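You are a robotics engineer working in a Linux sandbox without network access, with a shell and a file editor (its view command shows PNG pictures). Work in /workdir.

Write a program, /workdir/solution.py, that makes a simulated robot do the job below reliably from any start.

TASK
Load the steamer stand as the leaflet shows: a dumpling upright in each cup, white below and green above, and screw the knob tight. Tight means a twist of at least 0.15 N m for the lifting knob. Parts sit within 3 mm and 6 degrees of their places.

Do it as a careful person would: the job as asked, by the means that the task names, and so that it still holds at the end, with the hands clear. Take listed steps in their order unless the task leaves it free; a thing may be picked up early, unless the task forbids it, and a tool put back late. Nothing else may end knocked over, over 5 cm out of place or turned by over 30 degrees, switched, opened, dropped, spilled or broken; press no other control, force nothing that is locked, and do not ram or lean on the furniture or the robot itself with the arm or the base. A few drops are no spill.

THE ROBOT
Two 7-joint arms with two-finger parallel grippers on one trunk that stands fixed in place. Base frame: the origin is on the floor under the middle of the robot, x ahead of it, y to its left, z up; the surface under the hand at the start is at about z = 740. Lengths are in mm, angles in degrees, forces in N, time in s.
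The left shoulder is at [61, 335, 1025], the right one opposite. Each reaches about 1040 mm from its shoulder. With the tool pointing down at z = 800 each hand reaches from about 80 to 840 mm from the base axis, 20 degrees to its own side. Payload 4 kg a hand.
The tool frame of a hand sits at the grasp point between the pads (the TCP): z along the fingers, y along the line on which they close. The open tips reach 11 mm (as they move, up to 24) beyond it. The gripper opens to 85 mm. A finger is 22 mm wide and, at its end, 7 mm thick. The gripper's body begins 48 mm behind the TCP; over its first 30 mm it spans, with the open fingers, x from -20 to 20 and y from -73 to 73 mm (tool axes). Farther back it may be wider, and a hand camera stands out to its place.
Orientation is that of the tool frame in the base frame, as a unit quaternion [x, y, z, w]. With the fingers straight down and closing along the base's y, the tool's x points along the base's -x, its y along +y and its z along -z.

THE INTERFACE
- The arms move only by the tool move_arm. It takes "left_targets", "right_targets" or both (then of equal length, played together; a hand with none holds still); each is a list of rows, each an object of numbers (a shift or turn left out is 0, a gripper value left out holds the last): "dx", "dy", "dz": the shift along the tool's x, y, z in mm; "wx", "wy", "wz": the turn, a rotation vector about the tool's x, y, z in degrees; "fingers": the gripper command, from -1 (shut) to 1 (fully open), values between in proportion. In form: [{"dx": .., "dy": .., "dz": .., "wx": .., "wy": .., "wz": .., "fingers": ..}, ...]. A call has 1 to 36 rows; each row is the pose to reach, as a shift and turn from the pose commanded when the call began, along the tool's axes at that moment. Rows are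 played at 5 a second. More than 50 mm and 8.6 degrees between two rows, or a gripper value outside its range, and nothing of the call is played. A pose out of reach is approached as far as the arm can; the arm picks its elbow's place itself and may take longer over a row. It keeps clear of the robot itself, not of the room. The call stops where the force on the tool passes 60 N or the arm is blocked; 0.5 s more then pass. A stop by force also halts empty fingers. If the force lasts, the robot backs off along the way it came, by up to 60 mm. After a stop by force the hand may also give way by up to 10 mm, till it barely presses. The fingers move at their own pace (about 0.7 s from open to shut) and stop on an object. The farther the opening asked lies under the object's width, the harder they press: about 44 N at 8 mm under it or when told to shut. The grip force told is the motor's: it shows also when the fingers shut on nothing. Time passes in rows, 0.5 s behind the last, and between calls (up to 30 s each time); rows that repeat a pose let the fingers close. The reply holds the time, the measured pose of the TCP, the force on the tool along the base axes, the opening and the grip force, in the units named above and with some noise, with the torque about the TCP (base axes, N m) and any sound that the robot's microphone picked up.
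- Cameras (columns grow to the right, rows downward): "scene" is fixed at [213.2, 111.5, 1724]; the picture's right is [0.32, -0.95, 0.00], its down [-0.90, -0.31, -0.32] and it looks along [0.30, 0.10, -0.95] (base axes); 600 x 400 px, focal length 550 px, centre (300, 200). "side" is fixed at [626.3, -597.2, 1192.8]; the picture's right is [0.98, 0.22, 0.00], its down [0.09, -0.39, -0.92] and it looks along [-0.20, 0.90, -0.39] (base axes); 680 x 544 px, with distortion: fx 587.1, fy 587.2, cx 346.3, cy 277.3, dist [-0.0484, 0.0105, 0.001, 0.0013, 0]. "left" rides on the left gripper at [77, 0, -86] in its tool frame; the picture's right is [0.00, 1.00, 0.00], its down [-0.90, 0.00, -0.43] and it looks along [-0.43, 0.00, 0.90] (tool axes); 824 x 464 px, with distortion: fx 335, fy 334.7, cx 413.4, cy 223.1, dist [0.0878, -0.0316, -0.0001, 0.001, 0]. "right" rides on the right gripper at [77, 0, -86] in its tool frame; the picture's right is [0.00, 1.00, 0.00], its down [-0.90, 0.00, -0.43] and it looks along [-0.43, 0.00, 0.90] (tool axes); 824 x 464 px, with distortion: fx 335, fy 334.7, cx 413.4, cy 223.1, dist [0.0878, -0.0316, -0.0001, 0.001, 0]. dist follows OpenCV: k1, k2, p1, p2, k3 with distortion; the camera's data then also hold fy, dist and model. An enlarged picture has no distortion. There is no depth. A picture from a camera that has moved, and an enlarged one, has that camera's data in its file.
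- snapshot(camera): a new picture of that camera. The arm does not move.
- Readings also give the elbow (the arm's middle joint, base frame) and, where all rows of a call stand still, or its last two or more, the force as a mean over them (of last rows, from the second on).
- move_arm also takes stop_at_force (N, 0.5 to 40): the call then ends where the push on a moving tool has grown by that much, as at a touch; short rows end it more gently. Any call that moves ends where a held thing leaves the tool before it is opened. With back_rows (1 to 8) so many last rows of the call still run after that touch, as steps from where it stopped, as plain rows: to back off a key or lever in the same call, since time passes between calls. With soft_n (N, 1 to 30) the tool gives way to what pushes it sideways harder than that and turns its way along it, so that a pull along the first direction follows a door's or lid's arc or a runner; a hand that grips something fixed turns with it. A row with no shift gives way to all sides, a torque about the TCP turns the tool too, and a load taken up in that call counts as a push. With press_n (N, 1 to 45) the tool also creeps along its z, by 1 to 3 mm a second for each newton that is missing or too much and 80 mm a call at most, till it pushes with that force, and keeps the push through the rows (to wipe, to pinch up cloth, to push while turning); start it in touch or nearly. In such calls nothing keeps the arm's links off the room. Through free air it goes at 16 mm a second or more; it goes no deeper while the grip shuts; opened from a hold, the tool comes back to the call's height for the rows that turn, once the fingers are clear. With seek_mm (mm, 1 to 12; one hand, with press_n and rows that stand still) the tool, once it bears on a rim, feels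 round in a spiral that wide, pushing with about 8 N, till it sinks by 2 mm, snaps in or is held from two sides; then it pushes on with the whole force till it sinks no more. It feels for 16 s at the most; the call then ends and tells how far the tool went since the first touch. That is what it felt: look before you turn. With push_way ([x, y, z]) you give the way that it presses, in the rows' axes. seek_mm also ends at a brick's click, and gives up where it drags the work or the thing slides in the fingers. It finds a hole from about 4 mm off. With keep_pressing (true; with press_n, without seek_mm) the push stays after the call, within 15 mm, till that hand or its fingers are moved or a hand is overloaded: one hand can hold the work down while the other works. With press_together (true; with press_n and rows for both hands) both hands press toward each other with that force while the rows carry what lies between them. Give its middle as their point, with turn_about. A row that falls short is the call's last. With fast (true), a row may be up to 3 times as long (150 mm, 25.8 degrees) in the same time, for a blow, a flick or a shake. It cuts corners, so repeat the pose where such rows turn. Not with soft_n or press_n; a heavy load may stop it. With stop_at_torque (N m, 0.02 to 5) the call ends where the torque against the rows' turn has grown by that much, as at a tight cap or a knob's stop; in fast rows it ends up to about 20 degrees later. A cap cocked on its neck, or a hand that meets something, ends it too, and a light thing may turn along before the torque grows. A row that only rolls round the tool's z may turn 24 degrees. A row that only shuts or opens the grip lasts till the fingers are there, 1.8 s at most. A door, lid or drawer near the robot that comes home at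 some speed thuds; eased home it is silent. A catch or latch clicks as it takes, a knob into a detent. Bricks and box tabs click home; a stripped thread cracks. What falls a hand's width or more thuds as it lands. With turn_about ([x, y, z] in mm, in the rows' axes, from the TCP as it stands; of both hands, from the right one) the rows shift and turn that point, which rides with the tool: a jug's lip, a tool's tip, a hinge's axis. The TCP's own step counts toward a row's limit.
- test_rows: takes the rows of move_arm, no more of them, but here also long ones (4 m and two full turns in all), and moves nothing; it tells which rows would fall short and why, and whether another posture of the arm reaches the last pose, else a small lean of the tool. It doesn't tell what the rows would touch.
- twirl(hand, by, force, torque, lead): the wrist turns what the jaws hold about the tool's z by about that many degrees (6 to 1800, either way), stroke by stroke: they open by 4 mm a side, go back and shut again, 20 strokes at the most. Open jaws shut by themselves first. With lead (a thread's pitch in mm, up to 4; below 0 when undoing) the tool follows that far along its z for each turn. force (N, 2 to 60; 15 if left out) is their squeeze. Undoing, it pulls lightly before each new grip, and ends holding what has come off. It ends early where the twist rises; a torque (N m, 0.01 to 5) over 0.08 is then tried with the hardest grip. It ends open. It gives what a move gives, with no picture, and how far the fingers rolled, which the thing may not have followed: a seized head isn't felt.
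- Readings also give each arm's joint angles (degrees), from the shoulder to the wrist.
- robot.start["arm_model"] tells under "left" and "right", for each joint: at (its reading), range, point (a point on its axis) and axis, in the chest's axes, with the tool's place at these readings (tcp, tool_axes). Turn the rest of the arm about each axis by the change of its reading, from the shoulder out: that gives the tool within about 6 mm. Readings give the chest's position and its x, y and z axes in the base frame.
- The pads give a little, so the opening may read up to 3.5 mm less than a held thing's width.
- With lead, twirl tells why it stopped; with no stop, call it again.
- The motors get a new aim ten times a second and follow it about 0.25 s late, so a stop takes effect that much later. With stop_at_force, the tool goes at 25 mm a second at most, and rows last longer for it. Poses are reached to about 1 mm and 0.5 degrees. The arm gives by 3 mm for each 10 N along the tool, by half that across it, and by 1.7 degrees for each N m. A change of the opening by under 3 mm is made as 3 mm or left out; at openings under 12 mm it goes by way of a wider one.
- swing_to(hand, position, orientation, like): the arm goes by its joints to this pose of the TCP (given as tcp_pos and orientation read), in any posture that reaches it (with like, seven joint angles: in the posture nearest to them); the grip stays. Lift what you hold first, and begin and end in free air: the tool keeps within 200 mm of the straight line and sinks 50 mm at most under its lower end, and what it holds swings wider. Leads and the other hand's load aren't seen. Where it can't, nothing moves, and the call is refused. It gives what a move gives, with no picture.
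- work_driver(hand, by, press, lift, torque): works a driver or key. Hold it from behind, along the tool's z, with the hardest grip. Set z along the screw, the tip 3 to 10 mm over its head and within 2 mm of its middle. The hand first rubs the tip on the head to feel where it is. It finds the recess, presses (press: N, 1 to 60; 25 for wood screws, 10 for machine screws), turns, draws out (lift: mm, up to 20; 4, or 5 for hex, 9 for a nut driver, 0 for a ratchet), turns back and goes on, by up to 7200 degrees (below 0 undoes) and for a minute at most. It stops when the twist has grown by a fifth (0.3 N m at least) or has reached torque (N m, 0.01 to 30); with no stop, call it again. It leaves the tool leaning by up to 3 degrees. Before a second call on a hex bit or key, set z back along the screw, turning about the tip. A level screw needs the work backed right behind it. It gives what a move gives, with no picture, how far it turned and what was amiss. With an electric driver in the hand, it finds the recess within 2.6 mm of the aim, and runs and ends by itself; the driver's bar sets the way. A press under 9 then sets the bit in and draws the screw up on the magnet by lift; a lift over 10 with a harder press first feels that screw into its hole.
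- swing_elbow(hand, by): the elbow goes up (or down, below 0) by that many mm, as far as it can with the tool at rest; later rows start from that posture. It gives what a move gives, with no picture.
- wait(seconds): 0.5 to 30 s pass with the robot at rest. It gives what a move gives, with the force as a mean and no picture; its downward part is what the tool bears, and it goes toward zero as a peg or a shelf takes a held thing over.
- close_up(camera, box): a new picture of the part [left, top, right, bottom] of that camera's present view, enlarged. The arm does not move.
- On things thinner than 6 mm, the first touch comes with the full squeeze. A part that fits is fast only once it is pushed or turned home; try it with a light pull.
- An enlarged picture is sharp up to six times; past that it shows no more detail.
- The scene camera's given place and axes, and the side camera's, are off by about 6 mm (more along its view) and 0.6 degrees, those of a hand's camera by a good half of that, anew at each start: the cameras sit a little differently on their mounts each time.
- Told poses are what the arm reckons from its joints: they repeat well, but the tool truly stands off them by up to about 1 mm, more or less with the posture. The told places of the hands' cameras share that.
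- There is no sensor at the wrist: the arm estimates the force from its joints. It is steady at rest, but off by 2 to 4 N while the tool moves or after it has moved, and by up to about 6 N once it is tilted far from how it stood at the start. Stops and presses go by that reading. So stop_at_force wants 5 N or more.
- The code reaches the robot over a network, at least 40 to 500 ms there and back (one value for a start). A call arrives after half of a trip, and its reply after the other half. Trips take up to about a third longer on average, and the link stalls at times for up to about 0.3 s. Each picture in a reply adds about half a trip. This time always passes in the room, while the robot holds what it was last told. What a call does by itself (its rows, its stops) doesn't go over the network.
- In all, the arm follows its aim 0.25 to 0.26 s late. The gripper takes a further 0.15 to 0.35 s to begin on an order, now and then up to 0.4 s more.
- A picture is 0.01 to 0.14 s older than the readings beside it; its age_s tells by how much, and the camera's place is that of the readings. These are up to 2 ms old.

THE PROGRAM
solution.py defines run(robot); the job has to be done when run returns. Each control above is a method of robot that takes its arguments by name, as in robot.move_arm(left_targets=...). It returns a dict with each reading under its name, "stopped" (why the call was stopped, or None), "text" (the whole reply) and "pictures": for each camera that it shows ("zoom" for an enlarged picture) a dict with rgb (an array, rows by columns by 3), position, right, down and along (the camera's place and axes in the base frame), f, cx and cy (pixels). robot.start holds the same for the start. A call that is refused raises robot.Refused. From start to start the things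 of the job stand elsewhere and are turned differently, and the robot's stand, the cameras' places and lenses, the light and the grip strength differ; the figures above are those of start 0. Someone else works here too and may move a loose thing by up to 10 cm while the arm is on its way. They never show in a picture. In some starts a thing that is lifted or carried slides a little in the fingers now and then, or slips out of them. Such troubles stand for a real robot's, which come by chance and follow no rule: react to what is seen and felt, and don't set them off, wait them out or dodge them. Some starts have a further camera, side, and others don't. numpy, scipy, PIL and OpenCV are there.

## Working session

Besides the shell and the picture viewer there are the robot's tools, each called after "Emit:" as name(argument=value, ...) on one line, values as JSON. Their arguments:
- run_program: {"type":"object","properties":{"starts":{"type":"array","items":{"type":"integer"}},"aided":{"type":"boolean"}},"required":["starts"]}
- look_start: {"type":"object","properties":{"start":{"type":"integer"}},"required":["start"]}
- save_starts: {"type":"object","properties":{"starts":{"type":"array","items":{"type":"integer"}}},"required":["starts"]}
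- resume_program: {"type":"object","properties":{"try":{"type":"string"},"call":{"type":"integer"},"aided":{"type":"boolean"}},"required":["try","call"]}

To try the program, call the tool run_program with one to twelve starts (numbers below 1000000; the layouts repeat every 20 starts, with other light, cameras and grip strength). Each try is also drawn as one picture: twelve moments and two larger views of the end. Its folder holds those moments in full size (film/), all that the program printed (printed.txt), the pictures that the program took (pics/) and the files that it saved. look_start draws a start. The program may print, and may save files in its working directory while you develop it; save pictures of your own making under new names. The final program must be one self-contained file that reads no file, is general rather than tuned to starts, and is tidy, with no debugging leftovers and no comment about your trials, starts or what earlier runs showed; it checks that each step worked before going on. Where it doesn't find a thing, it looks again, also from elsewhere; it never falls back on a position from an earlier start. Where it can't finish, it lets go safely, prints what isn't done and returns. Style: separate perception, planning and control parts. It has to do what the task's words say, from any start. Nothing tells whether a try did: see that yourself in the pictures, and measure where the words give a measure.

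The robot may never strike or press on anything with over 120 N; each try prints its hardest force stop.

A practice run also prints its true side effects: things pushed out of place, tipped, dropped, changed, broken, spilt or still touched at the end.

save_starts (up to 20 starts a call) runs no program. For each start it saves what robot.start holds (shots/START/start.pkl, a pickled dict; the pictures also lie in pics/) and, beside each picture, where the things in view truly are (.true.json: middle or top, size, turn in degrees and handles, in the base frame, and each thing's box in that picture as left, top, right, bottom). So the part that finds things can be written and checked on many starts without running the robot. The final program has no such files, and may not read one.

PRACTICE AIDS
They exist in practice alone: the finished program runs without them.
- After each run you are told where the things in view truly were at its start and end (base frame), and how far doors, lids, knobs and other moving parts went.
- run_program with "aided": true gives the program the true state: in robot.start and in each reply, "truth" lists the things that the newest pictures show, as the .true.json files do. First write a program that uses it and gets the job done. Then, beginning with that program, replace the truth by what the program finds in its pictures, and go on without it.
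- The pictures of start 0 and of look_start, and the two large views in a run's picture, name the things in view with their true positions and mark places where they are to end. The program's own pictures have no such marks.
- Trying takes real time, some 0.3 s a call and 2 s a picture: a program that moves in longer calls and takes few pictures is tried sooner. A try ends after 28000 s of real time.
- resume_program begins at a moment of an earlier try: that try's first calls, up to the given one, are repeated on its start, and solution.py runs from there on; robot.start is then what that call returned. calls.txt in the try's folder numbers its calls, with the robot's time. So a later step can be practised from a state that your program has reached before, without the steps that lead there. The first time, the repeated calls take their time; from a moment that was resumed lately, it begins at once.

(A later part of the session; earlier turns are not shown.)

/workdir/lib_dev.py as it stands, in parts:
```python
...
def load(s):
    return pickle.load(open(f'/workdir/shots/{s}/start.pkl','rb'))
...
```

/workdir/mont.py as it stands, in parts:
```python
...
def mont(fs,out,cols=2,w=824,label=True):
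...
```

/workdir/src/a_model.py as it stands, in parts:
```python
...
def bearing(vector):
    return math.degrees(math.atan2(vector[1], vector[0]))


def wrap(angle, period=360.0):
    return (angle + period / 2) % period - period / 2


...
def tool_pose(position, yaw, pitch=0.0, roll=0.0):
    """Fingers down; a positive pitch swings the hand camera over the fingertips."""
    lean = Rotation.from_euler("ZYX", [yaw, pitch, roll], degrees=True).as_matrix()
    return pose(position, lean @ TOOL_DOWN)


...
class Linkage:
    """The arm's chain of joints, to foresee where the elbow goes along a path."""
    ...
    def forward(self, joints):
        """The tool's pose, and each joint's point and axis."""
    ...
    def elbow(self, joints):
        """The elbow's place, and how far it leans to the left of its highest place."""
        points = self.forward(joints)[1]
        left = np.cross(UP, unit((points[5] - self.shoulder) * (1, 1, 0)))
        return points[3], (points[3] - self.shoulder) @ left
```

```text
truly, at the end (base frame, mm): steamer stand middle [443.0, 217.0, 793.0], turned -96.0 degrees; short sleeve middle [443.0, 217.0, 762.0], turned 134.0 degrees; steamer plate middle [443.0, 217.0, 783.0], turned -96.0 degrees; white potato dumpling middle [480.0, 246.0, 790.0], turned -66.0 degrees; white potato dumpling middle [406.0, 185.0, 790.0], turned -72.0 degrees; white potato dumpling middle [411.0, 253.0, 790.0], turned -125.0 degrees; white potato dumpling middle [474.0, 178.0, 790.0], turned -103.0 degrees; long sleeve middle [443.0, 217.0, 802.0], turned 33.0 degrees; steamer plate middle [444.0, 218.0, 830.0], turned -97.0 degrees; green potato dumpling middle [474.0, 180.0, 837.0], turned -81.0 degrees; green potato dumpling middle [413.0, 255.0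, 837.0], turned -43.0 degrees; green potato dumpling middle [406.0, 187.0, 837.0], turned 84.0 degrees; green potato dumpling middle [481.0, 248.0, 837.0], turned 105.0 degrees; lifting knob middle [443.0, 217.0, 857.0], turned -94.0 degrees; steamer stand leaflet middle [634.0, 209.0, 873.0], turned -91.0 degrees; peg board middle [291.0, 231.0, 750.0], turned -80.0 degrees
.....................................................................................................................................................................................................................................................................................................................................................................................................................................................................................................................................................................................................................................................................................................................................................................................................................................................................................................................................................................................................................................................................................................................................................................................................................................................................................................................................................................................................................................................................................................................................................................................................................................................................................................................................................................................................................................................................................................................................................................................................................................................................................................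..............................................................................................................................................................................................................................................................................................................................................................................................................................................................................................

start 3: the program ran to its end; ended at 656 s after 360 calls; force stops 0; side effects: st green broken; picture: runs/012_start3/film.png
truly, at the start (base frame, mm): steamer stand middle [506.0, 166.0, 793.0], turned -92.0 degrees; short sleeve middle [298.0, 219.0, 758.0], turned -77.0 degrees; steamer plate middle [351.0, 404.0, 751.0], turned -90.0 degrees; white potato dumpling middle [532.0, 453.0, 763.0], turned -86.0 degrees; white potato dumpling middle [536.0, 397.0, 763.0], turned -49.0 degrees; white potato dumpling middle [540.0, 341.0, 763.0], turned -12.0 degrees; white potato dumpling middle [544.0, 285.0, 763.0], turned 25.0 degrees; long sleeve middle [310.0, 163.0, 765.0], turned -77.0 degrees; steamer plate middle [370.0, -68.0, 751.0], turned -95.0 degrees; green potato dumpling middle [540.0, 56.0, 763.0], turned -92.0 degrees; green potato dumpling middle [538.0, 0.0, 763.0], turned -55.0 degrees; green potato dumpling middle [536.0, -55.0, 763.0], turned -18.0 degrees; green potato dumpling middle [535.0, -111.0, 763.0], turned 19.0 degrees; lifting knob middle [323.0, 106.0, 773.0], turned -77.0 degrees; white dumpling board middle [538.0, 369.0, 744.0], turned -86.0 degrees; green dumpling board middle [537.0, -28.0, 744.0], turned -92.0 degrees
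truly, at the end (base frame, mm): steamer stand middle [506.0, 166.0, 793.0], turned -94.0 degrees; short sleeve middle [507.0, 165.0, 762.0], turned 23.0 degrees; steamer plate middle [506.0, 166.0, 783.0], turned -92.0 degrees; white potato dumpling middle [532.0, 453.0, 763.0], turned -86.0 degrees; white potato dumpling middle [472.0, 132.0, 790.0], turned -63.0 degrees; white potato dumpling middle [542.0, 198.0, 790.0], turned 59.0 degrees; white potato dumpling middle [539.0, 130.0, 790.0], turned -83.0 degrees; long sleeve middle [507.0, 166.0, 802.0], turned -140.0 degrees; steamer plate middle [507.0, 165.0, 830.0], turned -92.0 degrees; green potato dumpling middle [540.0, 130.0, 837.0], turned -63.0 degrees; green potato dumpling middle [475.0, 201.0, 837.0], turned -42.0 degrees; green potato dumpling middle [472.0, 133.0, 837.0], turned 87.0 degrees; green potato dumpling middle [543.0, 198.0, 837.0], turned 108.0 degrees; lifting knob middle [506.0, 166.0, 857.0], turned -68.0 degrees; steamer stand leaflet middle [703.0, 156.0, 873.0], turned -90.0 degrees; green dumpling board middle [537.0, -28.0, 744.0], turned -92.0 degrees
....................................................................................................................................................................................................................................................................................................................................................................................................................................................................................................................................................................................................................................................................................................................................................................................................................................................................................................................................................................................................................................................................................................................................................................................................................................................................................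...............................................................................................................................................................................................................................................................................................................................................................................................................................................................................................................................................................................................................................................................................................................................................................................................................................................................................................................................................................................................................................................................................................................................................................................................................................................................................................................

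start 5: the program ran to its end; ended at 351 s after 243 calls; force stops 0; side effects: none; picture: runs/012_start5/film.png
truly, at the start (base frame, mm): steamer stand middle [408.0, 161.0, 793.0], turned 88.0 degrees; short sleeve middle [247.0, 234.0, 758.0], turned -89.0 degrees; steamer plate middle [323.0, 385.0, 751.0], turned 83.0 degrees; white potato dumpling middle [484.0, 439.0, 763.0], turned -90.0 degrees; white potato dumpling middle [484.0, 383.0, 763.0], turned -53.0 degrees; white potato dumpling middle [484.0, 327.0, 763.0], turned -16.0 degrees; white potato dumpling middle [484.0, 271.0, 763.0], turned 21.0 degrees; long sleeve middle [248.0, 176.0, 765.0], turned -89.0 degrees; steamer plate middle [322.0, -59.0, 751.0], turned -165.0 degrees; green potato dumpling middle [484.0, 59.0, 763.0], turned -90.0 degrees; green potato dumpling middle [484.0, 3.0, 763.0], turned -53.0 degrees; green potato dumpling middle [484.0, -53.0, 763.0], turned -16.0 degrees; green potato dumpling middle [484.0, -109.0, 763.0], turned 21.0 degrees; lifting knob middle [248.0, 118.0, 773.0], turned -89.0 degrees; green dumpling board middle [484.0, -25.0, 744.0], turned -90.0 degrees; white dumpling board middle [484.0, 355.0, 744.0], turned -90.0 degrees
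truly, at the end (base frame, mm): steamer stand middle [408.0, 161.0, 793.0], turned 88.0 degrees; short sleeve middle [408.0, 160.0, 762.0], turned -76.0 degrees; steamer plate middle [407.0, 161.0, 783.0], turned 90.0 degrees; white potato dumpling middle [484.0, 438.0, 763.0], turned -90.0 degrees; white potato dumpling middle [441.0, 195.0, 790.0], turned -67.0 degrees; white potato dumpling middle [441.0, 128.0, 790.0], turned 0.0 degrees; white potato dumpling middle [373.0, 195.0, 790.0], turned -86.0 degrees; long sleeve middle [248.0, 176.0, 765.0], turned -89.0 degrees; steamer plate middle [322.0, -59.0, 751.0], turned -165.0 degrees; green potato dumpling middle [484.0, 59.0, 763.0], turned -90.0 degrees; green potato dumpling middle [484.0, 3.0, 763.0], turned -53.0 degrees; green potato dumpling middle [484.0, -53.0, 763.0], turned -16.0 degrees; green potato dumpling middle [484.0, -109.0, 763.0], turned 21.0 degrees; lifting knob middle [248.0, 118.0, 773.0], turned -90.0 degrees; white dumpling board middle [484.0, 355.0, 744.0], turned -90.0 degrees; steamer stand leaflet middle [640.0, 187.0, 873.0], turned -92.0 degrees
........................................................................................................................................................................................................................................................................................................................................................................................................................................................................................................................................................................................................................................................................................................................................................................................................................................................................................................................................................................................................................................................................................................................................................................................................................................................................................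...........................................................................................................................................................................................................................................................................................................................................................................................................................................................................................................................................................................................................................................................................................................................................................................................................................................................................................................................................................................................................................................................................................................................................................................................................................................................................................................

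start 6: the program ran to its end; ended at 652 s after 339 calls; force stops 0; side effects: none; picture: runs/012_start6/film.png
truly, at the start (base frame, mm): steamer stand middle [488.0, 165.0, 793.0], turned -91.0 degrees; short sleeve middle [380.0, 225.0, 758.0], turned -91.0 degrees; steamer plate middle [369.0, 398.0, 751.0], turned -94.0 degrees; white potato dumpling middle [518.0, 472.0, 763.0], turned -90.0 degrees; white potato dumpling middle [518.0, 416.0, 763.0], turned -53.0 degrees; white potato dumpling middle [519.0, 360.0, 763.0], turned -16.0 degrees; white potato dumpling middle [519.0, 304.0, 763.0], turned 21.0 degrees; long sleeve middle [379.0, 167.0, 765.0], turned -91.0 degrees; steamer plate middle [395.0, -56.0, 751.0], turned -91.0 degrees; green potato dumpling middle [534.0, 59.0, 763.0], turned -90.0 degrees; green potato dumpling middle [534.0, 3.0, 763.0], turned -53.0 degrees; green potato dumpling middle [534.0, -53.0, 763.0], turned -16.0 degrees; green potato dumpling middle [534.0, -109.0, 763.0], turned 21.0 degrees; lifting knob middle [378.0, 109.0, 773.0], turned -91.0 degrees; white dumpling board middle [518.0, 388.0, 744.0], turned -90.0 degrees; green dumpling board middle [534.0, -25.0, 744.0], turned -90.0 degrees
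truly, at the end (base frame, mm): steamer stand middle [488.0, 165.0, 793.0], turned -91.0 degrees; short sleeve middle [489.0, 165.0, 762.0], turned -88.0 degrees; steamer plate middle [489.0, 165.0, 783.0], turned -90.0 degrees; white potato dumpling middle [523.0, 199.0, 790.0], turned 29.0 degrees; white potato dumpling middle [456.0, 131.0, 790.0], turned 53.0 degrees; white potato dumpling middle [455.0, 199.0, 790.0], turned -120.0 degrees; white potato dumpling middle [523.0, 132.0, 790.0], turned 35.0 degrees; long sleeve middle [489.0, 165.0, 802.0], turned 179.0 degrees; steamer plate middle [488.0, 165.0, 830.0], turned -90.0 degrees; green potato dumpling middle [523.0, 132.0, 837.0], turned -75.0 degrees; green potato dumpling middle [454.0, 199.0, 837.0], turned -37.0 degrees; green potato dumpling middle [453.0, 131.0, 837.0], turned 92.0 degrees; green potato dumpling middle [521.0, 198.0, 837.0], turned 111.0 degrees; lifting knob middle [488.0, 165.0, 857.0], turned -139.0 degrees; peg board middle [379.0, 167.0, 750.0], turned -91.0 degrees; steamer stand leaflet middle [700.0, 135.0, 873.0], turned -91.0 degrees
...............................................................................................................................................................................................................................................................................................................................................................................................................................................................................................................................................................................................................................................................................................................................................................................................................................................................................................................................................................................................................................................................................................................................................................................................................................................................................................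....................................................................................................................................................................................................................................................................................................................................................................................................................................................................................................................................................................................................................................................................................................................................................................................................................................................................................................................................................................................................................................................................................................................................................................................................................................................................................................

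start 7: the program ran to its end; ended at 679 s after 328 calls; force stops 0; side effects: none; picture: runs/012_start7/film.png
truly, at the start (base frame, mm): steamer stand middle [565.0, 265.0, 793.0], turned -92.0 degrees; short sleeve middle [383.0, 314.0, 758.0], turned -84.0 degrees; steamer plate middle [416.0, 451.0, 751.0], turned -92.0 degrees; white potato dumpling middle [583.0, 560.0, 763.0], turned -93.0 degrees; white potato dumpling middle [580.0, 504.0, 763.0], turned -56.0 degrees; white potato dumpling middle [577.0, 448.0, 763.0], turned -19.0 degrees; white potato dumpling middle [574.0, 392.0, 763.0], turned 18.0 degrees; long sleeve middle [389.0, 256.0, 765.0], turned -84.0 degrees; steamer plate middle [430.0, 47.0, 751.0], turned -89.0 degrees; green potato dumpling middle [587.0, 133.0, 763.0], turned -94.0 degrees; green potato dumpling middle [583.0, 77.0, 763.0], turned -57.0 degrees; green potato dumpling middle [579.0, 21.0, 763.0], turned -20.0 degrees; green potato dumpling middle [574.0, -35.0, 763.0], turned 17.0 degrees; lifting knob middle [396.0, 198.0, 773.0], turned -84.0 degrees; three well tin middle [410.0, -165.0, 764.0], turned -90.0 degrees; green dumpling board middle [581.0, 49.0, 744.0], turned -94.0 degrees
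truly, at the end (base frame, mm): steamer stand middle [565.0, 265.0, 793.0], turned -92.0 degrees; short sleeve middle [565.0, 266.0, 762.0], turned -109.0 degrees; steamer plate middle [565.0, 265.0, 783.0], turned -90.0 degrees; white potato dumpling middle [599.0, 299.0, 790.0], turned 12.0 degrees; white potato dumpling middle [530.0, 231.0, 790.0], turned -70.0 degrees; white potato dumpling middle [531.0, 299.0, 790.0], turned -121.0 degrees; white potato dumpling middle [599.0, 231.0, 790.0], turned -89.0 degrees; long sleeve middle [565.0, 265.0, 802.0], turned -39.0 degrees; steamer plate middle [565.0, 265.0, 830.0], turned -90.0 degrees; green potato dumpling middle [599.0, 230.0, 837.0], turned -81.0 degrees; green potato dumpling middle [531.0, 300.0, 837.0], turned -43.0 degrees; green potato dumpling middle [531.0, 232.0, 837.0], turned 86.0 degrees; green potato dumpling middle [599.0, 299.0, 837.0], turned 90.0 degrees; lifting knob middle [565.0, 265.0, 857.0], turned -106.0 degrees; steamer stand leaflet middle [746.0, 269.0, 873.0], turned -91.0 degrees; peg board middle [389.0, 256.0, 750.0], turned -84.0 degrees
.............................................................................................................................................................................................................................................................................................................................................................................................................................................................................................................................................................................................................................................................................................................................................................................................................................................................................................................................................................................................................................................................................................................................................................................................................................................................................................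......................................................................................................................................................................................................................................................................................................................................................................................................................................................................................................................................................................................................................................................................................................................................................................................................................................................................................................................................................................................................................................................................................................................................................................................................................................................................................................

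start 8: the program ran to its end; ended at 744 s after 360 calls; force stops 0; side effects: none; picture: runs/012_start8/film.png
truly, at the start (base frame, mm): steamer stand middle [535.0, 165.0, 793.0], turned -90.0 degrees; short sleeve middle [363.0, 228.0, 758.0], turned -63.0 degrees; steamer plate middle [428.0, 367.0, 751.0], turned -90.0 degrees; white potato dumpling middle [573.0, 443.0, 763.0], turned -88.0 degrees; white potato dumpling middle [575.0, 387.0, 763.0], turned -51.0 degrees; white potato dumpling middle [577.0, 331.0, 763.0], turned -14.0 degrees; white potato dumpling middle [579.0, 275.0, 763.0], turned 23.0 degrees; long sleeve middle [389.0, 176.0, 765.0], turned -63.0 degrees; steamer plate middle [425.0, -47.0, 751.0], turned -83.0 degrees; green potato dumpling middle [571.0, 10.0, 763.0], turned -88.0 degrees; green potato dumpling middle [573.0, -46.0, 763.0], turned -51.0 degrees; green potato dumpling middle [575.0, -102.0, 763.0], turned -14.0 degrees; green potato dumpling middle [577.0, -158.0, 763.0], turned 23.0 degrees; lifting knob middle [415.0, 124.0, 773.0], turned -63.0 degrees; green dumpling board middle [574.0, -74.0, 744.0], turned -88.0 degrees; white dumpling board middle [576.0, 359.0, 744.0], turned -88.0 degrees
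truly, at the end (base frame, mm): steamer stand middle [535.0, 165.0, 793.0], turned -90.0 degrees; short sleeve middle [535.0, 165.0, 762.0], turned -80.0 degrees; steamer plate middle [535.0, 165.0, 783.0], turned -90.0 degrees; white potato dumpling middle [569.0, 199.0, 790.0], turned 30.0 degrees; white potato dumpling middle [501.0, 131.0, 790.0], turned -64.0 degrees; white potato dumpling middle [501.0, 198.0, 790.0], turned 0.0 degrees; white potato dumpling middle [569.0, 131.0, 790.0], turned -82.0 degrees; long sleeve middle [535.0, 165.0, 802.0], turned -33.0 degrees; steamer plate middle [535.0, 165.0, 830.0], turned -91.0 degrees; green potato dumpling middle [569.0, 132.0, 837.0], turned -72.0 degrees; green potato dumpling middle [502.0, 198.0, 837.0], turned -30.0 degrees; green potato dumpling middle [501.0, 132.0, 837.0], turned 89.0 degrees; green potato dumpling middle [569.0, 198.0, 837.0], turned 114.0 degrees; lifting knob middle [535.0, 165.0, 857.0], turned -96.0 degrees; steamer stand leaflet middle [746.0, 154.0, 873.0], turned -91.0 degrees; peg board middle [389.0, 176.0, 750.0], turned -63.0 degrees
.................................................................................................................................................................................................................................................................................................................................................................................................................................................................................................................................................................................................................................................................................................................................................................................................................................................................................................................................................................................................................................................................................................................................................................................................................................................................................................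..................................................................................................................................................................................................................................................................................................................................................................................................................................................................................................................................................................................................................................................................................................................................................................................................................................................................................................................................................................................................................................................................................................................................................................................................................................................................................................
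```

```bash
cd /workdir; for s in 0 1 2 3 5 6 7 8; do echo "== $s"; grep -B1 -A1 '!!' runs/012_start$s/printed.txt | cut -c1-260 | grep -v '^\.\.\.' | grep -v '^--' ; done
```

```text
== 0
white dumpling grasp 0.9 (np.float64(240.0), 0) [578. 342. 748.]
!! STOP lift 179.5 stopped in row 1 (left hand): the held thing left the tool; the commanded pose is now the  34.0 0.0 []
   lifted [  0.7   1.2 112.4] tilt 0 (34.0, 0.2) 34.0 0.0 !!
!! LOST lifted [579. 342. 748.] 0
white dumpling grasp 0.9 (np.float64(240.0), 0) [579. 342. 748.]
   lifted [-9.000e-01 -1.000e-01  1.115e+02] tilt 0 (34.0, 0.0) 34.0 0.1 !!
!! LOST lifted [579. 342. 748.] 0
white dumpling grasp 0.9 (np.float64(240.0), 0) [579. 342. 748.]
   lifted [  0.2   0.3 112. ] tilt 0 (34.0, 0.1) 34.0 0.1 !!
!! LOST lifted [579. 342. 748.] 0
white dumpling grasp 0.9 (np.float64(240.0), 0) [579. 342. 748.]
   lifted [  0.5  -0.2 112.5] tilt 0 (34.0, 0.0) 34.0 0.1 !!
!! LOST lifted [579. 342. 748.] 0
!! FAILED
== 1
== 2
plate grasp 0.5 (np.float64(202.5), True) [311. 441. 740.]
!! OFF [ 1.80055914 -4.6110717  -1.5       ] time_s: 115.8
left_tcp_pos: [275.9, 510.4, 882.5]
chest axes: [[1.0, 0.0, -0.0003], [0.0, 1.0, 0.0004], [0.0003, -0.0004, 1.0]]
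!! STOP down2 120.0 stopped in row 3 (left hand): the force on the tool passed its limit at 60 N (the readings 14.7 0.0 []
   lifted [ 3.7  7.2 94.2] tilt 0 (0.0, 21.0) 0.0 20.9 !!
!! LOST lifted [311. 441. 740.] 0
plate grasp 0.5 (np.float64(202.5), True) [311. 441. 740.]
!! OFF [ 7.20055914 -7.1110717   1.4       ] time_s: 132.2
left_tcp_pos: [281.3, 507.9, 885.4]
stops so far: 1, the hardest at 60 N
!! STOP down 134.0 stopped in row 3 (left hand): the force on the tool passed its limit at 83 N (the readings 14.7 0.0 []
!! STOP lift 143.6 stopped in row 1 (left hand): the held thing left the tool; the commanded pose is now the  0.0 21.5 []
   lifted [  8.5  15.  105.8] tilt 0 (0.0, 20.9) 0.0 20.7 !!
!! LOST lifted [318. 435. 740.] 0
plate grasp 0.5 (np.float64(0.0), False) [318. 435. 740.]
!! OFF [ 7.93929571 10.84360117 12.8       ] time_s: 151.8
left_tcp_pos: [340.3, 364.4, 896.8]
== 3
white dumpling grasp 5.6 (np.float64(90.0), 0) [532. 453. 748.]
!! STOP go 221.4 the elbow would meet the wall 49.2 0.0 []
!! STOP go 224.4 the elbow would meet the wall 49.2 0.1 []
!! OFF [ -0.1 -18.1   0.4] time_s: 224.4
left_tcp_pos: [531.9, 434.9, 884.4]
chest axes: [[1.0, 0.0, 0.0], [0.0, 1.0, 0.0], [0.0, 0.0, 1.0]]
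!! STOP down 227.6 the elbow would meet the wall 49.2 0.1 []
!! STOP down2 227.6 the elbow would meet the wall 49.2 0.1 []
!! STOP lift 230.3 the elbow would meet the wall 34.4 0.0 []
!! STOP lift 231.3 the elbow would meet the wall 34.4 0.0 []
   lifted [-0. -0.  0.] tilt 0 (34.4, 0.0) 34.4 0.0 
   carried [-64.7  17.7  85.4] tilt 0 None 34.4 0.1 !!
!! LOST carried [472. 200. 775.] 0
white dumpling grasp 7.6 (np.float64(150.0), 0) [472. 200. 775.]
== 5
short sleeve grasp 5.7 (np.float64(135.0), -10) [247. 234. 748.]
!! STOP lift 76.8 stopped in row 4 (left hand): the held thing left the tool; the commanded pose is now the  0.0 30.1 []
   lifted [ 18.2  -0.5 110.4] tilt 0 (20.0, 41.1) 0.0 30.1 !!
!! LOST lifted [247. 235. 748.] 0
short sleeve grasp 5.7 (np.float64(135.0), -10) [247. 235. 748.]
white dumpling grasp 1.7 (np.float64(105.0), 0) [484. 439. 748.]
!! STOP down2 269.1 the elbow would meet the wall 48.8 0.1 []
!! STOP lift 273.8 stopped in row 3 (left hand): the held thing left the tool; the commanded pose is now the  34.1 0.1 []
   lifted [  0.8   0.9 106.4] tilt 0 (34.8, 1.7) 34.1 0.0 !!
!! LOST lifted [484. 438. 748.] 0
white dumpling grasp 1.7 (np.float64(105.0), 0) [484. 438. 748.]
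!! STOP down2 291.4 the elbow would meet the wall 48.8 0.1 []
   lifted [ 0.2 -0.1 99.9] tilt 0 (34.1, 0.1) 34.1 0.0 !!
!! LOST lifted [484. 438. 748.] 0
white dumpling grasp 1.7 (np.float64(105.0), 0) [484. 438. 748.]
!! STOP down 314.4 the elbow would meet the wall 48.8 0.0 []
!! STOP down2 314.4 the elbow would meet the wall 48.8 0.0 []
!! STOP lift 317.9 the elbow would meet the wall 34.1 0.0 []
   lifted [ 0.3  0.5 92.4] tilt 0 (34.1, 0.0) 34.1 0.0 !!
!! LOST lifted [484. 438. 748.] 0
white dumpling grasp 1.7 (np.float64(105.0), 0) [484. 438. 748.]
!! STOP down 334.4 the elbow would meet the wall 48.8 0.1 []
!! STOP down2 335.5 the elbow would meet the wall 48.8 0.0 []
!! STOP lift 339.1 the elbow would meet the wall 34.1 0.1 []
   lifted [ 0.5  0.3 82.9] tilt 0 (34.1, 0.1) 34.1 0.0 !!
!! LOST lifted [484. 438. 748.] 0
!! FAILED
== 6
== 7
green dumpling grasp 0.9 (np.float64(120.0), 0) [579.  21. 748.]
!! STOP lift 408.8 stopped in row 1 (left hand): the held thing left the tool; the commanded pose is now the  34.4 1.4 []
   lifted [ 0.2  0.9 -0.8] tilt 0 (34.4, 1.6) 34.4 1.6 
== 8
   lifted [1.9 0.3 1.9] tilt 1 (3.7, 27.3) 3.9 27.3 
!! STOP go 118.7 stopped in row 4 (left hand): the held thing left the tool; the commanded pose is now the  0.0 25.1 [('heard', 'thud')]
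   carried [-168.7 -150.9  121.4] tilt 0 None 0.0 24.9 !!
!! LOST carried [430. 366. 740.] 0
plate grasp 0.3 (np.float64(337.5), False) [430. 366. 740.]
```

```bash
cd /workdir; grep -n 'dumpling' -A3 runs/012_start0/printed.txt | head -12 | cut -c1-200; awk '$2>168 && $2<186' runs/012_start0/calls.txt; grep 'green' -A3 runs/012_start3/printed.txt | cut -c1-150; python3 -c "
import pickle,numpy as np
for r,f in (('012_start3',lambda e:215<e['state']['time_s']<235),('012_start5',lambda e:260<e['state']['time_s']<300),('012_start2',lambda e:100<e['state']['time_s']<160)):
  L=pickle.load(open(f'runs/{r}/log.pkl','rb'))
  for e in L:
    s=e['state']
    if f(e) and 'zoom' not in e['tag']: print(e['tag'],s['time_s'],s['left_tcp_pos'],s['left_joint angles'],s['left_elbow'],s['stopped'])
"; grep -A25 -m1 'OFF' runs/012_start2/printed.txt | cut -c1-300
```

```text
12:white dumpling grasp 0.9 (np.float64(240.0), 0) [576. 286. 748.]
13-   lifted [0.2 0.1 0.1] tilt 0 (34.7, 1.9) 34.7 2.4 
14-   carried [ 0.1 -0.7  0.1] tilt 0 None 34.7 2.0 
15-   placed [0. 0. 0.] 0 yaw 135
16:white dumpling grasp 0.9 (np.float64(240.0), 0) [578. 342. 748.]
17-!! STOP lift 179.5 stopped in row 1 (left hand): the held thing left the tool; the commanded pose is now the  34.0 0.0 []
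18-   lifted [  0.7   1.2 112.4] tilt 0 (34.0, 0.2) 34.0 0.0 !!
19-!! LOST lifted [579. 342. 748.] 0
20:white dumpling grasp 0.9 (np.float64(240.0), 0) [579. 342. 748.]
21-   lifted [-9.000e-01 -1.000e-01  1.115e+02] tilt 0 (34.0, 0.0) 34.0 0.1 !!
22-!! LOST lifted [579. 342. 748.] 0
23:white dumpling grasp 0.9 (np.float64(240.0), 0) [579. 342. 748.]
109 171.3 s move_arm
110 171.5 s snapshot
111 171.9 s close_up
112 174.2 s move_arm
113 175.6 s move_arm
114 175.8 s snapshot
115 177.5 s move_arm
116 178.7 s wait
117 179.5 s move_arm
118 181.6 s move_arm
119 181.9 s close_up
120 183.8 s move_arm
121 185.1 s wait
green dumpling grasp 1.9 (np.float64(105.0), 0) [540.  56. 748.]
   lifted [-0.2  0.5  0.2] tilt 0 (34.8, 1.7) 34.4 1.7 
   carried [-0.3  0.5  0.2] tilt 0 None 34.4 1.6 
   placed [1. 0. 0.] 0 yaw 135
green dumpling grasp 0.5 (np.float64(120.0), 0) [538.   0. 748.]
   lifted [-0.3  0.4 -0.1] tilt 0 (34.4, 0.1) 34.4 1.2 
   carried [-0.   0.3  0.2] tilt 0 None 34.4 0.3 
   placed [1. 0. 0.] 0 yaw 135
green dumpling grasp 0.9 (np.float64(120.0), 0) [536. -55. 748.]
   lifted [0.4 0.2 0.5] tilt 0 (34.4, 1.9) 34.4 1.9 
   carried [ 0.  -0.1 -0.7] tilt 0 None 34.4 1.8 
   placed [0. 0. 0.] 0 yaw -135
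green dumpling grasp 0.6 (np.float64(135.0), 0) [ 535. -111.  748.]
   lifted [0.  1.3 0.7] tilt 0 (34.8, 3.2) 34.8 2.4 
   carried [ 0.2 -1.  -0.8] tilt 0 None 34.8 2.4 
   placed [0. 0. 0.] 0 yaw -135
hover white dumpling 224.4 [531.9, 434.9, 884.4] [-24.1, 34.4, -18.0, 92.5, 12.6, 55.0, 91.6] [273.0, 431.9, 1373.1] None
open white dumpling 227.6 [532.4, 436.8, 876.5] [-24.1, 35.2, -17.8, 92.9, 12.8, 53.9, 91.5] [276.9, 434.1, 1370.1] None
lifted white dumpling 231.3 [532.4, 436.7, 876.4] [-24.1, 35.2, -17.8, 92.9, 12.8, 53.9, 91.5] [276.9, 434.1, 1370.1] None
hover white dumpling 261.7 [484.4, 438.6, 884.1] [-23.9, 28.9, -13.6, 101.8, 8.7, 50.2, 81.6] [242.8, 416.9, 1394.0] None
open white dumpling 269.1 [483.3, 439.2, 782.8] [-21.9, 39.4, -10.8, 107.3, 12.3, 34.5, 78.5] [305.1, 434.1, 1351.0] None
lifted white dumpling 279.1 [484.4, 439.2, 889.7] [-24.5, 28.5, -14.4, 101.3, 8.9, 51.3, 81.4] [239.0, 418.1, 1395.0] None
hover white dumpling 285.2 [483.5, 437.6, 884.2] [-24.3, 28.9, -14.3, 101.8, 9.1, 50.3, 81.0] [241.9, 417.9, 1394.0] None
open white dumpling 291.4 [484.1, 438.0, 789.4] [-22.2, 38.7, -11.5, 107.0, 12.6, 35.6, 78.0] [300.9, 434.0, 1353.9] None
placed short sleeve 108.4 [440.8, 217.5, 884.3] [2.0, 19.9, -18.6, 119.3, 13.5, 32.3, -14.9] [201.1, 331.0, 1421.1] None
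hover plate 115.8 [275.9, 510.4, 882.5] [-36.2, 11.4, 0.1, 130.0, 5.8, 38.5, 7.9] [124.1, 384.0, 1436.9] None
open plate 120.0 [271.2, 507.6, 786.9] [-36.5, 26.0, 3.4, 141.6, -3.8, 8.2, 16.4] [205.0, 443.9, 1403.1] stopped in row 3 (left hand): the force on the tool passed its limit at 60 N (the readings are from after the stop); the commanded pose is now the measured one
lifted plate 127.0 [277.3, 509.6, 884.7] [-34.5, 11.5, 2.2, 129.3, 4.4, 39.4, 10.3] [126.0, 382.1, 1437.1] None
hover plate 132.2 [281.3, 507.9, 885.4] [-35.3, 11.1, 2.5, 129.6, 1.9, 38.5, 13.5] [123.1, 380.8, 1438.0] None
open plate 138.9 [275.0, 504.4, 779.6] [-37.9, 28.2, 1.9, 139.4, -4.7, 10.5, 18.5] [214.0, 456.9, 1396.0] None
lifted plate 145.8 [271.5, 506.0, 887.1] [-34.6, 10.0, 4.2, 130.6, 1.5, 39.1, 13.0] [116.9, 375.9, 1439.0] None
hover plate 151.8 [340.3, 364.4, 896.8] [-16.4, 9.9, -7.5, 128.2, -1.5, 41.7, -1.7] [126.8, 355.0, 1439.0] None
open plate 156.1 [331.9, 353.8, 774.5] [-7.6, 29.5, -2.6, 138.1, 4.7, 12.6, -9.2] [264.9, 363.0, 1390.9] None
!! OFF [ 1.80055914 -4.6110717  -1.5       ] time_s: 115.8
left_tcp_pos: [275.9, 510.4, 882.5]
left_orientation: [0.978, 0.206, -0.011, -0.03]
left_contact_force: [6.7, -15.8, -4.4]
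left_wrist_torque: [2.02, 0.93, -1.03]
left_width: 14.7
left_grasp_force: 0.1
left_joint angles: [-36.2, 11.4, 0.1, 130.0, 5.8, 38.5, 7.9]
left_elbow: [124.1, 384.0, 1436.9]
right_tcp_pos: [380.2, -430.0, 1079.5]
right_orientation: [0.423, 0.906, 0.0, -0.001]
right_contact_force: [0.7, 0.7, 0.4]
right_wrist_torque: [0.0, 0.28, -0.06]
right_width: 85.1
right_grasp_force: 0.0
right_joint angles: [7.8, 3.1, 27.2, 97.4, -1.4, 79.9, 149.6]
right_elbow: [85.9, -333.1, 1444.8]
left joints allow a turn about the tool's z of: [250.0, -280.0]
chest position: [0.2, -0.2, 1025.0]
chest axes: [[1.0, 0.0, -0.0003], [0.0, 1.0, 0.0004], [0.0003, -0.0004, 1.0]]
!! STOP down2 120.0 stopped in row 3 (left hand): the force on the tool passed its limit at 60 N (the readings 14.7 0.0 []
   lifted [ 3.7  7.2 94.2] tilt 0 (0.0, 21.0) 0.0 20.9 !!
!! LOST lifted [311. 441. 740.] 0
plate grasp 0.5 (np.float64(202.5), True) [311. 441. 740.]
!! OFF [ 7.20055914 -7.1110717   1.4       ] time_s: 132.2
left_tcp_pos: [281.3, 507.9, 885.4]
```

```bash
cd /workdir; cat > ds.py <<'E'
import pickle, cv2, numpy as np, glob
def log(run):
    L=pickle.load(open(glob.glob(f'/workdir/runs/{run}*/log.pkl')[0],'rb'))
    return L
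def pic(e):
    p=dict(e['pic']); p['rgb']=cv2.imdecode(p['rgb'],1); return p
def bgr(e): return pic(e)['rgb'][...,::-1].copy()
E
python3 -c "
from ds import *; from mont import mont
L=log('012_start0')
E=[e for e in L if 'dumpling' in e['tag']]
print([(i,e['tag']) for i,e in enumerate(E)][:14])
mont([bgr(E[i]) for i in (2,3,8,9,12,13)],'pics/m.png',2,824)
"
```

```text
[(0, 'hover white dumpling'), (1, 'hoverzoom white dumpling'), (2, 'open white dumpling'), (3, 'lifted white dumpling'), (4, 'overcup white dumpling'), (5, 'carried white dumpling'), (6, 'placed white dumpling'), (7, 'hover white dumpling'), (8, 'hoverzoom white dumpling'), (9, 'open white dumpling'), (10, 'lifted white dumpling'), (11, 'hover white dumpling'), (12, 'hoverzoom white dumpling'), (13, 'open white dumpling')]
```

View /workdir/pics/m.png

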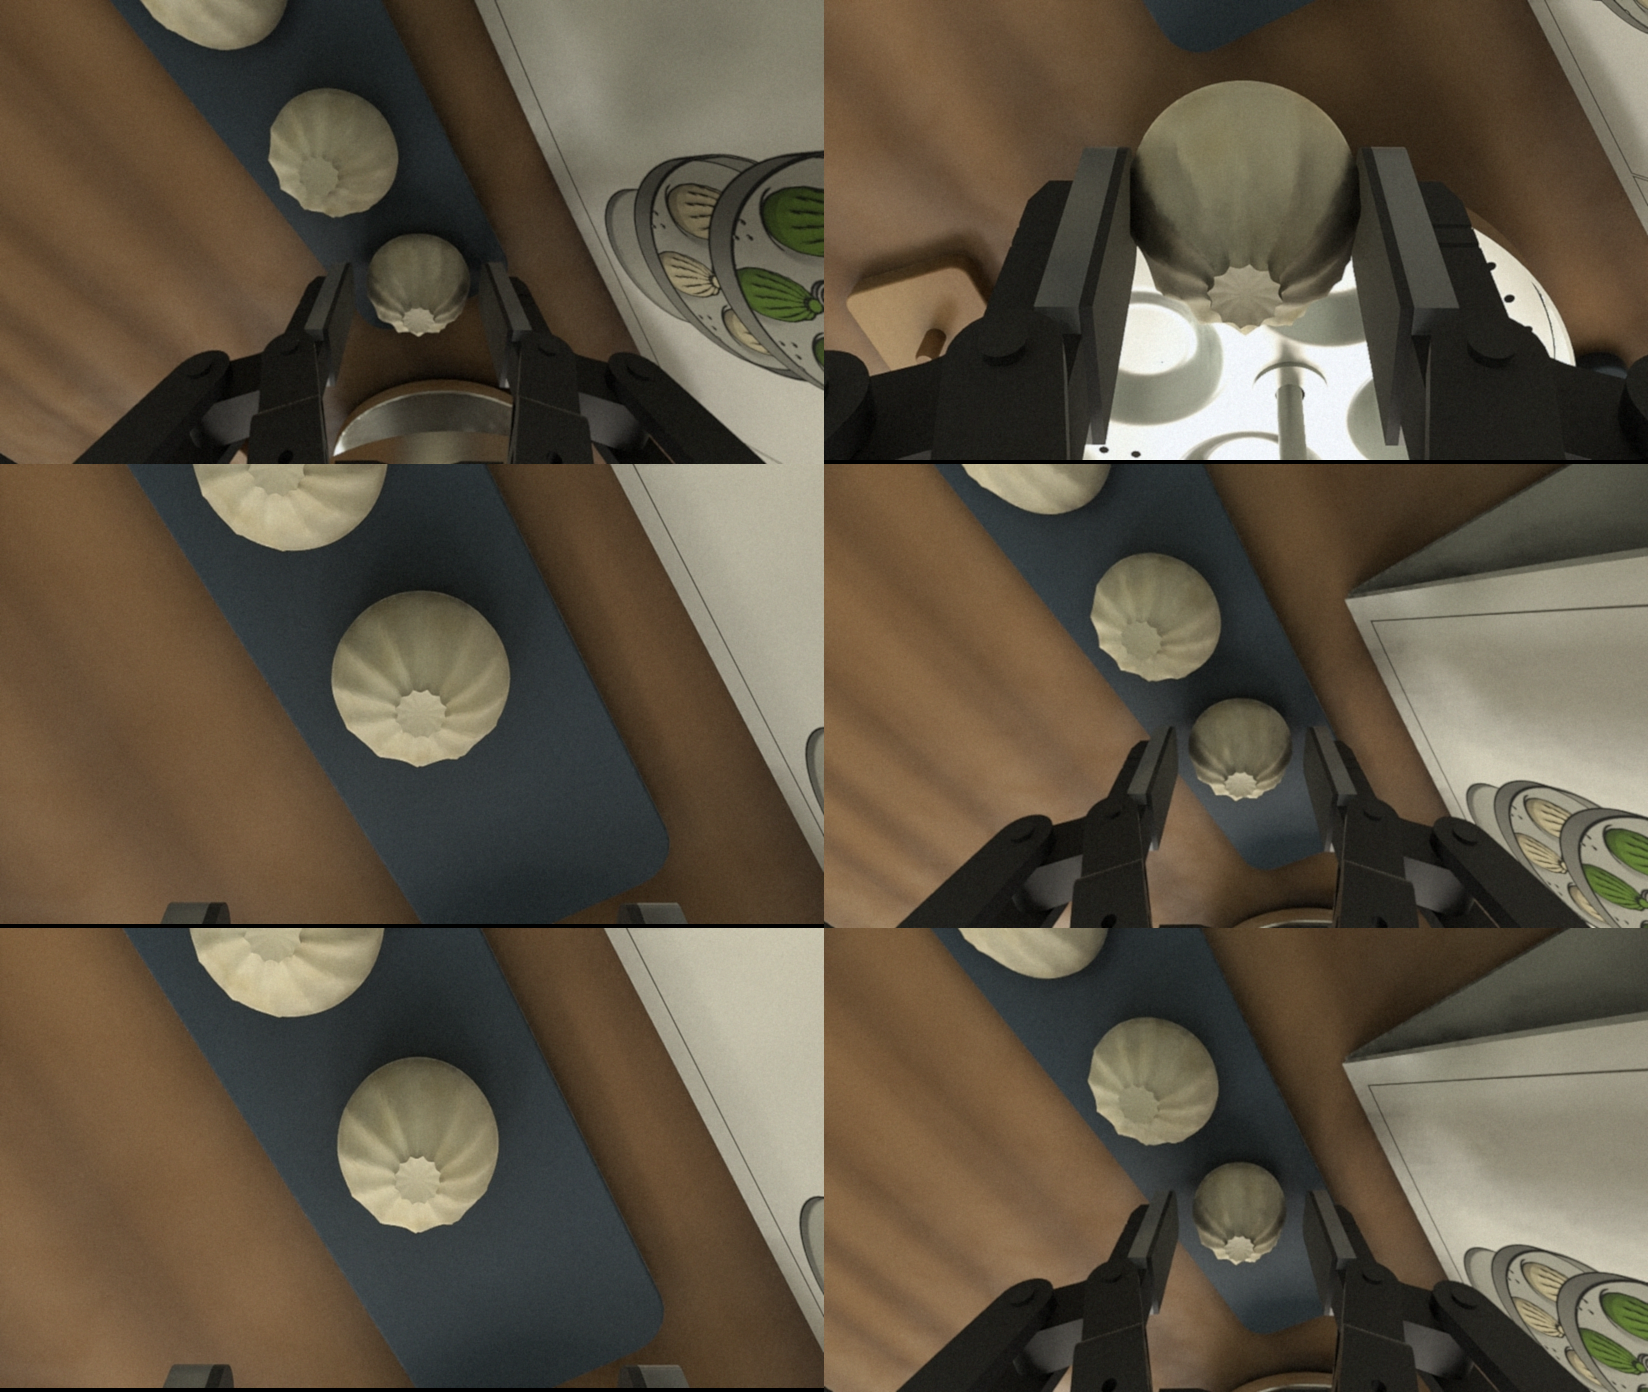

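```bash
cd /workdir; cat src/a_model.py src/c_plan.py src/d_control.py > solution.py; cat >> solution.py <<'E'
def run(robot):
    def g(*ws):
        r=robot.move_arm(left_targets=[{'fingers':w/42.5-1} for w in ws]); return r
    for i in range(40):
        t0=robot.wait(seconds=.5)['time_s']
        r=g(34,34); r2=robot.wait(seconds=.5)
        print(i,round(r['time_s']-t0,1),r['left_width'],r['left_grasp_force'],r2['left_width'],r2['left_grasp_force'],r['stopped'],r2['left_contact_force'])
        if r2['left_grasp_force']<.5 and r['left_grasp_force']<.5: break
        g(49)
E
```

```text
(no output)
```

Emit:
resume_program(try="runs/012_start0", call=113, aided=true)

```text
start 0: the program ran to its end; ended at 181 s after 3 calls; force stops 0; side effects: st white broken; picture: runs/013_start0/film.png
truly, at the start (base frame, mm): steamer stand middle [522.0, 164.0, 793.0], turned -86.0 degrees; short sleeve middle [408.0, 216.0, 758.0], turned -101.0 degrees; steamer plate middle [427.0, 378.0, 751.0], turned -93.0 degrees; white potato dumpling middle [581.0, 454.0, 763.0], turned -92.0 degrees; white potato dumpling middle [580.0, 398.0, 763.0], turned -55.0 degrees; white potato dumpling middle [578.0, 342.0, 763.0], turned -18.0 degrees; white potato dumpling middle [576.0, 286.0, 763.0], turned 19.0 degrees; long sleeve middle [396.0, 159.0, 765.0], turned -101.0 degrees; steamer plate middle [425.0, -53.0, 751.0], turned -93.0 degrees; green potato dumpling middle [584.0, 59.0, 763.0], turned -90.0 degrees; green potato dumpling middle [584.0, 3.0, 763.0], turned -53.0 degrees; green potato dumpling middle [584.0, -53.0, 763.0], turned -16.0 degrees; green potato dumpling middle [584.0, -109.0, 763.0], turned 21.0 degrees; lifting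 knob middle [385.0, 102.0, 773.0], turned -101.0 degrees; white dumpling board middle [579.0, 370.0, 744.0], turned -92.0 degrees; peg board middle [396.0, 159.0, 750.0], turned -101.0 degrees
truly, at the end (base frame, mm): steamer stand middle [522.0, 164.0, 793.0], turned -86.0 degrees; short sleeve middle [522.0, 164.0, 762.0], turned -109.0 degrees; steamer plate middle [522.0, 164.0, 783.0], turned -90.0 degrees; white potato dumpling middle [581.0, 454.0, 763.0], turned -92.0 degrees; white potato dumpling middle [580.0, 398.0, 763.0], turned -55.0 degrees; white potato dumpling middle [579.0, 342.0, 763.0], turned -17.0 degrees; white potato dumpling middle [556.0, 130.0, 790.0], turned -87.0 degrees; long sleeve middle [396.0, 159.0, 765.0], turned -101.0 degrees; steamer plate middle [425.0, -53.0, 751.0], turned -93.0 degrees; green potato dumpling middle [584.0, 59.0, 763.0], turned -90.0 degrees; green potato dumpling middle [584.0, 3.0, 763.0], turned -53.0 degrees; green potato dumpling middle [584.0, -53.0, 763.0], turned -16.0 degrees; green potato dumpling middle [584.0, -109.0, 763.0], turned 21.0 degrees; lifting knob middle [385.0, 102.0, 773.0], turned -101.0 degrees; white dumpling board middle [579.0, 370.0, 744.0], turned -92.0 degrees; steamer stand leaflet middle [739.0, 164.0, 873.0], turned -88.0 degrees
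0 2.5 34.4 0.1 34.4 0.0 stopped in row 2 (left hand): the held thing left the tool; the commanded pose is now the measured one [-0.6, -0.8, 0.8]
```

```bash
cd /workdir; cat src/a_model.py src/c_plan.py src/d_control.py > solution.py; cat >> solution.py <<'E'
def run(robot):
    def g(*ws):
        r=robot.move_arm(left_targets=[{'fingers':w/42.5-1} for w in ws]); return r
    P=[(42,39,36),(41.5,38.4,35.3),(40.5,37.4,34.3),(40,34),(36,),(35,),(39.2,36.1,33),(34,)]
    for p in P:
      for rep in range(2):
        out=[]
        for w in p:
            r=g(w,w); r2=robot.wait(seconds=.5); out.append((w,r['left_width'],r['left_grasp_force'],r2['left_grasp_force'],'S' if r['stopped'] else ''))
        print(out)
        g(49)
E
```

```text
(no output)
```

Emit:
resume_program(try="runs/012_start0", call=113, aided=false)

```text
start 0: the program ran to its end; ended at 291 s after 84 calls; force stops 0; side effects: st white broken; picture: runs/014_start0/film.png
truly, at the start (base frame, mm): steamer stand middle [522.0, 164.0, 793.0], turned -86.0 degrees; short sleeve middle [408.0, 216.0, 758.0], turned -101.0 degrees; steamer plate middle [427.0, 378.0, 751.0], turned -93.0 degrees; white potato dumpling middle [581.0, 454.0, 763.0], turned -92.0 degrees; white potato dumpling middle [580.0, 398.0, 763.0], turned -55.0 degrees; white potato dumpling middle [578.0, 342.0, 763.0], turned -18.0 degrees; white potato dumpling middle [576.0, 286.0, 763.0], turned 19.0 degrees; long sleeve middle [396.0, 159.0, 765.0], turned -101.0 degrees; steamer plate middle [425.0, -53.0, 751.0], turned -93.0 degrees; green potato dumpling middle [584.0, 59.0, 763.0], turned -90.0 degrees; green potato dumpling middle [584.0, 3.0, 763.0], turned -53.0 degrees; green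 potato dumpling middle [584.0, -53.0, 763.0], turned -16.0 degrees; green potato dumpling middle [584.0, -109.0, 763.0], turned 21.0 degrees; lifting knob middle [385.0, 102.0, 773.0], turned -101.0 degrees; white dumpling board middle [579.0, 370.0, 744.0], turned -92.0 degrees; peg board middle [396.0, 159.0, 750.0], turned -101.0 degrees
truly, at the end (base frame, mm): steamer stand middle [522.0, 164.0, 793.0], turned -86.0 degrees; steamer plate middle [522.0, 164.0, 783.0], turned -90.0 degrees; white potato dumpling middle [581.0, 454.0, 763.0], turned -92.0 degrees; white potato dumpling middle [580.0, 398.0, 763.0], turned -55.0 degrees; white potato dumpling middle [579.0, 342.0, 763.0], turned -15.0 degrees; white potato dumpling middle [556.0, 130.0, 790.0], turned -87.0 degrees; long sleeve middle [396.0, 159.0, 765.0], turned -101.0 degrees; steamer plate middle [425.0, -53.0, 751.0], turned -93.0 degrees; green potato dumpling middle [584.0, 59.0, 763.0], turned -90.0 degrees; green potato dumpling middle [584.0, 3.0, 763.0], turned -53.0 degrees; green potato dumpling middle [584.0, -53.0, 763.0], turned -16.0 degrees; green potato dumpling middle [584.0, -109.0, 763.0], turned 21.0 degrees; lifting knob middle [385.0, 102.0, 773.0], turned -101.0 degrees; white dumpling board middle [579.0, 370.0, 744.0], turned -92.0 degrees; steamer stand leaflet middle [739.0, 164.0, 873.0], turned -88.0 degrees; peg board middle [396.0, 159.0, 750.0], turned -101.0 degrees
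[(42, 42.5, 0.1, 0.1, ''), (39, 39.6, 0.0, 0.0, ''), (36, 34.7, 2.5, 1.6, '')]
[(42, 41.6, 0.0, 0.0, ''), (39, 38.9, 0.1, 0.1, ''), (36, 36.0, 1.0, 0.7, '')]
[(41.5, 41.9, 0.1, 0.0, ''), (38.4, 38.9, 0.1, 0.1, ''), (35.3, 35.3, 1.8, 1.4, '')]
[(41.5, 41.2, 0.0, 0.0, ''), (38.4, 38.3, 0.0, 0.1, ''), (35.3, 35.6, 1.2, 1.2, '')]
[(40.5, 40.3, 0.1, 0.0, ''), (37.4, 37.6, 0.0, 0.3, ''), (34.3, 34.4, 2.5, 2.0, '')]
[(40.5, 40.3, 0.1, 0.0, ''), (37.4, 37.6, 0.9, 0.8, ''), (34.3, 34.7, 1.7, 1.4, '')]
[(40, 39.6, 0.1, 0.1, ''), (34, 34.4, 1.4, 1.9, '')]
[(40, 40.3, 0.0, 0.0, ''), (34, 34.4, 2.3, 2.1, 'S')]
[(36, 36.4, 1.0, 1.2, '')]
[(36, 36.7, 0.9, 0.8, '')]
[(35, 34.4, 1.9, 2.1, '')]
[(35, 38.9, 0.2, 1.0, 'S')]
[(39.2, 39.6, 0.1, 0.0, ''), (36.1, 36.0, 1.1, 0.9, ''), (33, 33.7, 2.5, 2.6, '')]
[(39.2, 39.6, 0.0, 0.1, ''), (36.1, 36.7, 1.0, 1.1, ''), (33, 33.7, 2.5, 2.3, '')]
[(34, 34.4, 0.0, 0.0, 'S')]
[(34, 34.4, 0.1, 0.1, '')]
```

```bash
cd /workdir; awk '$2>208 && $2<228' runs/012_start3/calls.txt; cat src/a_model.py src/c_plan.py src/d_control.py > solution.py; cat >> solution.py <<'E'
def run(robot):
    import lib_dev
E
cat src/a_model.py src/c_plan.py src/d_control.py > solution.py; cat >> solution.py <<'E'
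def run(robot):
    def say(r,tag): print(tag,r['time_s'],r['left_tcp_pos'],r['left_joint angles'],r['left_elbow'],r['stopped'],r['left_width'])
    r=robot.start; say(r,'start'); print('arm_model' in r)
    M={'at': [22.02, 15.04, 51.61, 79.2, -11.73, 91.24, -151.67], 'point': [[60.0, 330.0, -128.4], [62.0, 335.0, 0.0], [115.0, 320.4, 203.2], [168.6, 294.5, 405.0], [355.0, 388.0, 408.5], [448.3, 438.1, 410.9], [448.5, 438.0, 243.4]], 'axis': [[0.0, 0.0, -1.0], [0.3749, 0.9271, 0.0], [0.2406, -0.0973, 0.9657], [-0.469, 0.8595, 0.2034], [0.8798, 0.4747, 0.0226], [-0.4748, 0.8801, 0.0001], [0.0007, 0.0005, -1.0]], 'tcp': [448.6, 438.1, 101.4], 'tool_axes': [[-1.0, -0.0003, -0.0007], [-0.0003, 1.0, 0.0005], [0.0007, 0.0005, -1.0]]}
    K=Linkage({'arm_model':{'left':M},'chest position':[0,0,1024.8]},'left')
    def ik(q,T,lean):
        def res(q):
            F=K.forward(q)[0]
            return np.r_[F[:3,3]-T[:3,3],5*Rotation.from_matrix(F[:3,:3]@T[:3,:3].T).as_rotvec(degrees=True),K.elbow(q)[1]-lean]
        return least_squares(res,q).x
    for p,yaw,lean in (([532,435,884],90,-30),([532,435,884],90,-40),([532,435,884],90,0),([520,200,884],180,-30),([350,100,884],270,0),([532,435,884],90,-30)):
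        T=tool_pose(p,yaw); q0=np.array(r['left_joint angles']); q0[6]=wrap(bearing(T[:3,3]-K.shoulder)-180-yaw); q=ik(q0,T,lean); print('   want',np.round(q,1))
        try:
            r=robot.swing_to(hand='left',position=p,orientation=Rotation.from_matrix(T[:3,:3]).as_quat().tolist(),like=q.tolist()); say(r,lean)
        except robot.Refused as e: print('refused',e)
E
```

```text
148 209.2 s move_arm
149 209.3 s snapshot
150 211.1 s move_arm
151 212.2 s wait
152 216.4 s move_arm
153 217.3 s swing_elbow
154 218.7 s move_arm
155 219.7 s swing_elbow
156 220.5 s move_arm
157 221.4 s swing_elbow
158 222.4 s swing_elbow
159 223.4 s move_arm
160 224.4 s swing_elbow
161 224.5 s snapshot
162 224.8 s close_up
163 225.8 s swing_elbow
164 226.6 s move_arm
165 227.6 s swing_elbow
166 227.7 s snapshot
```

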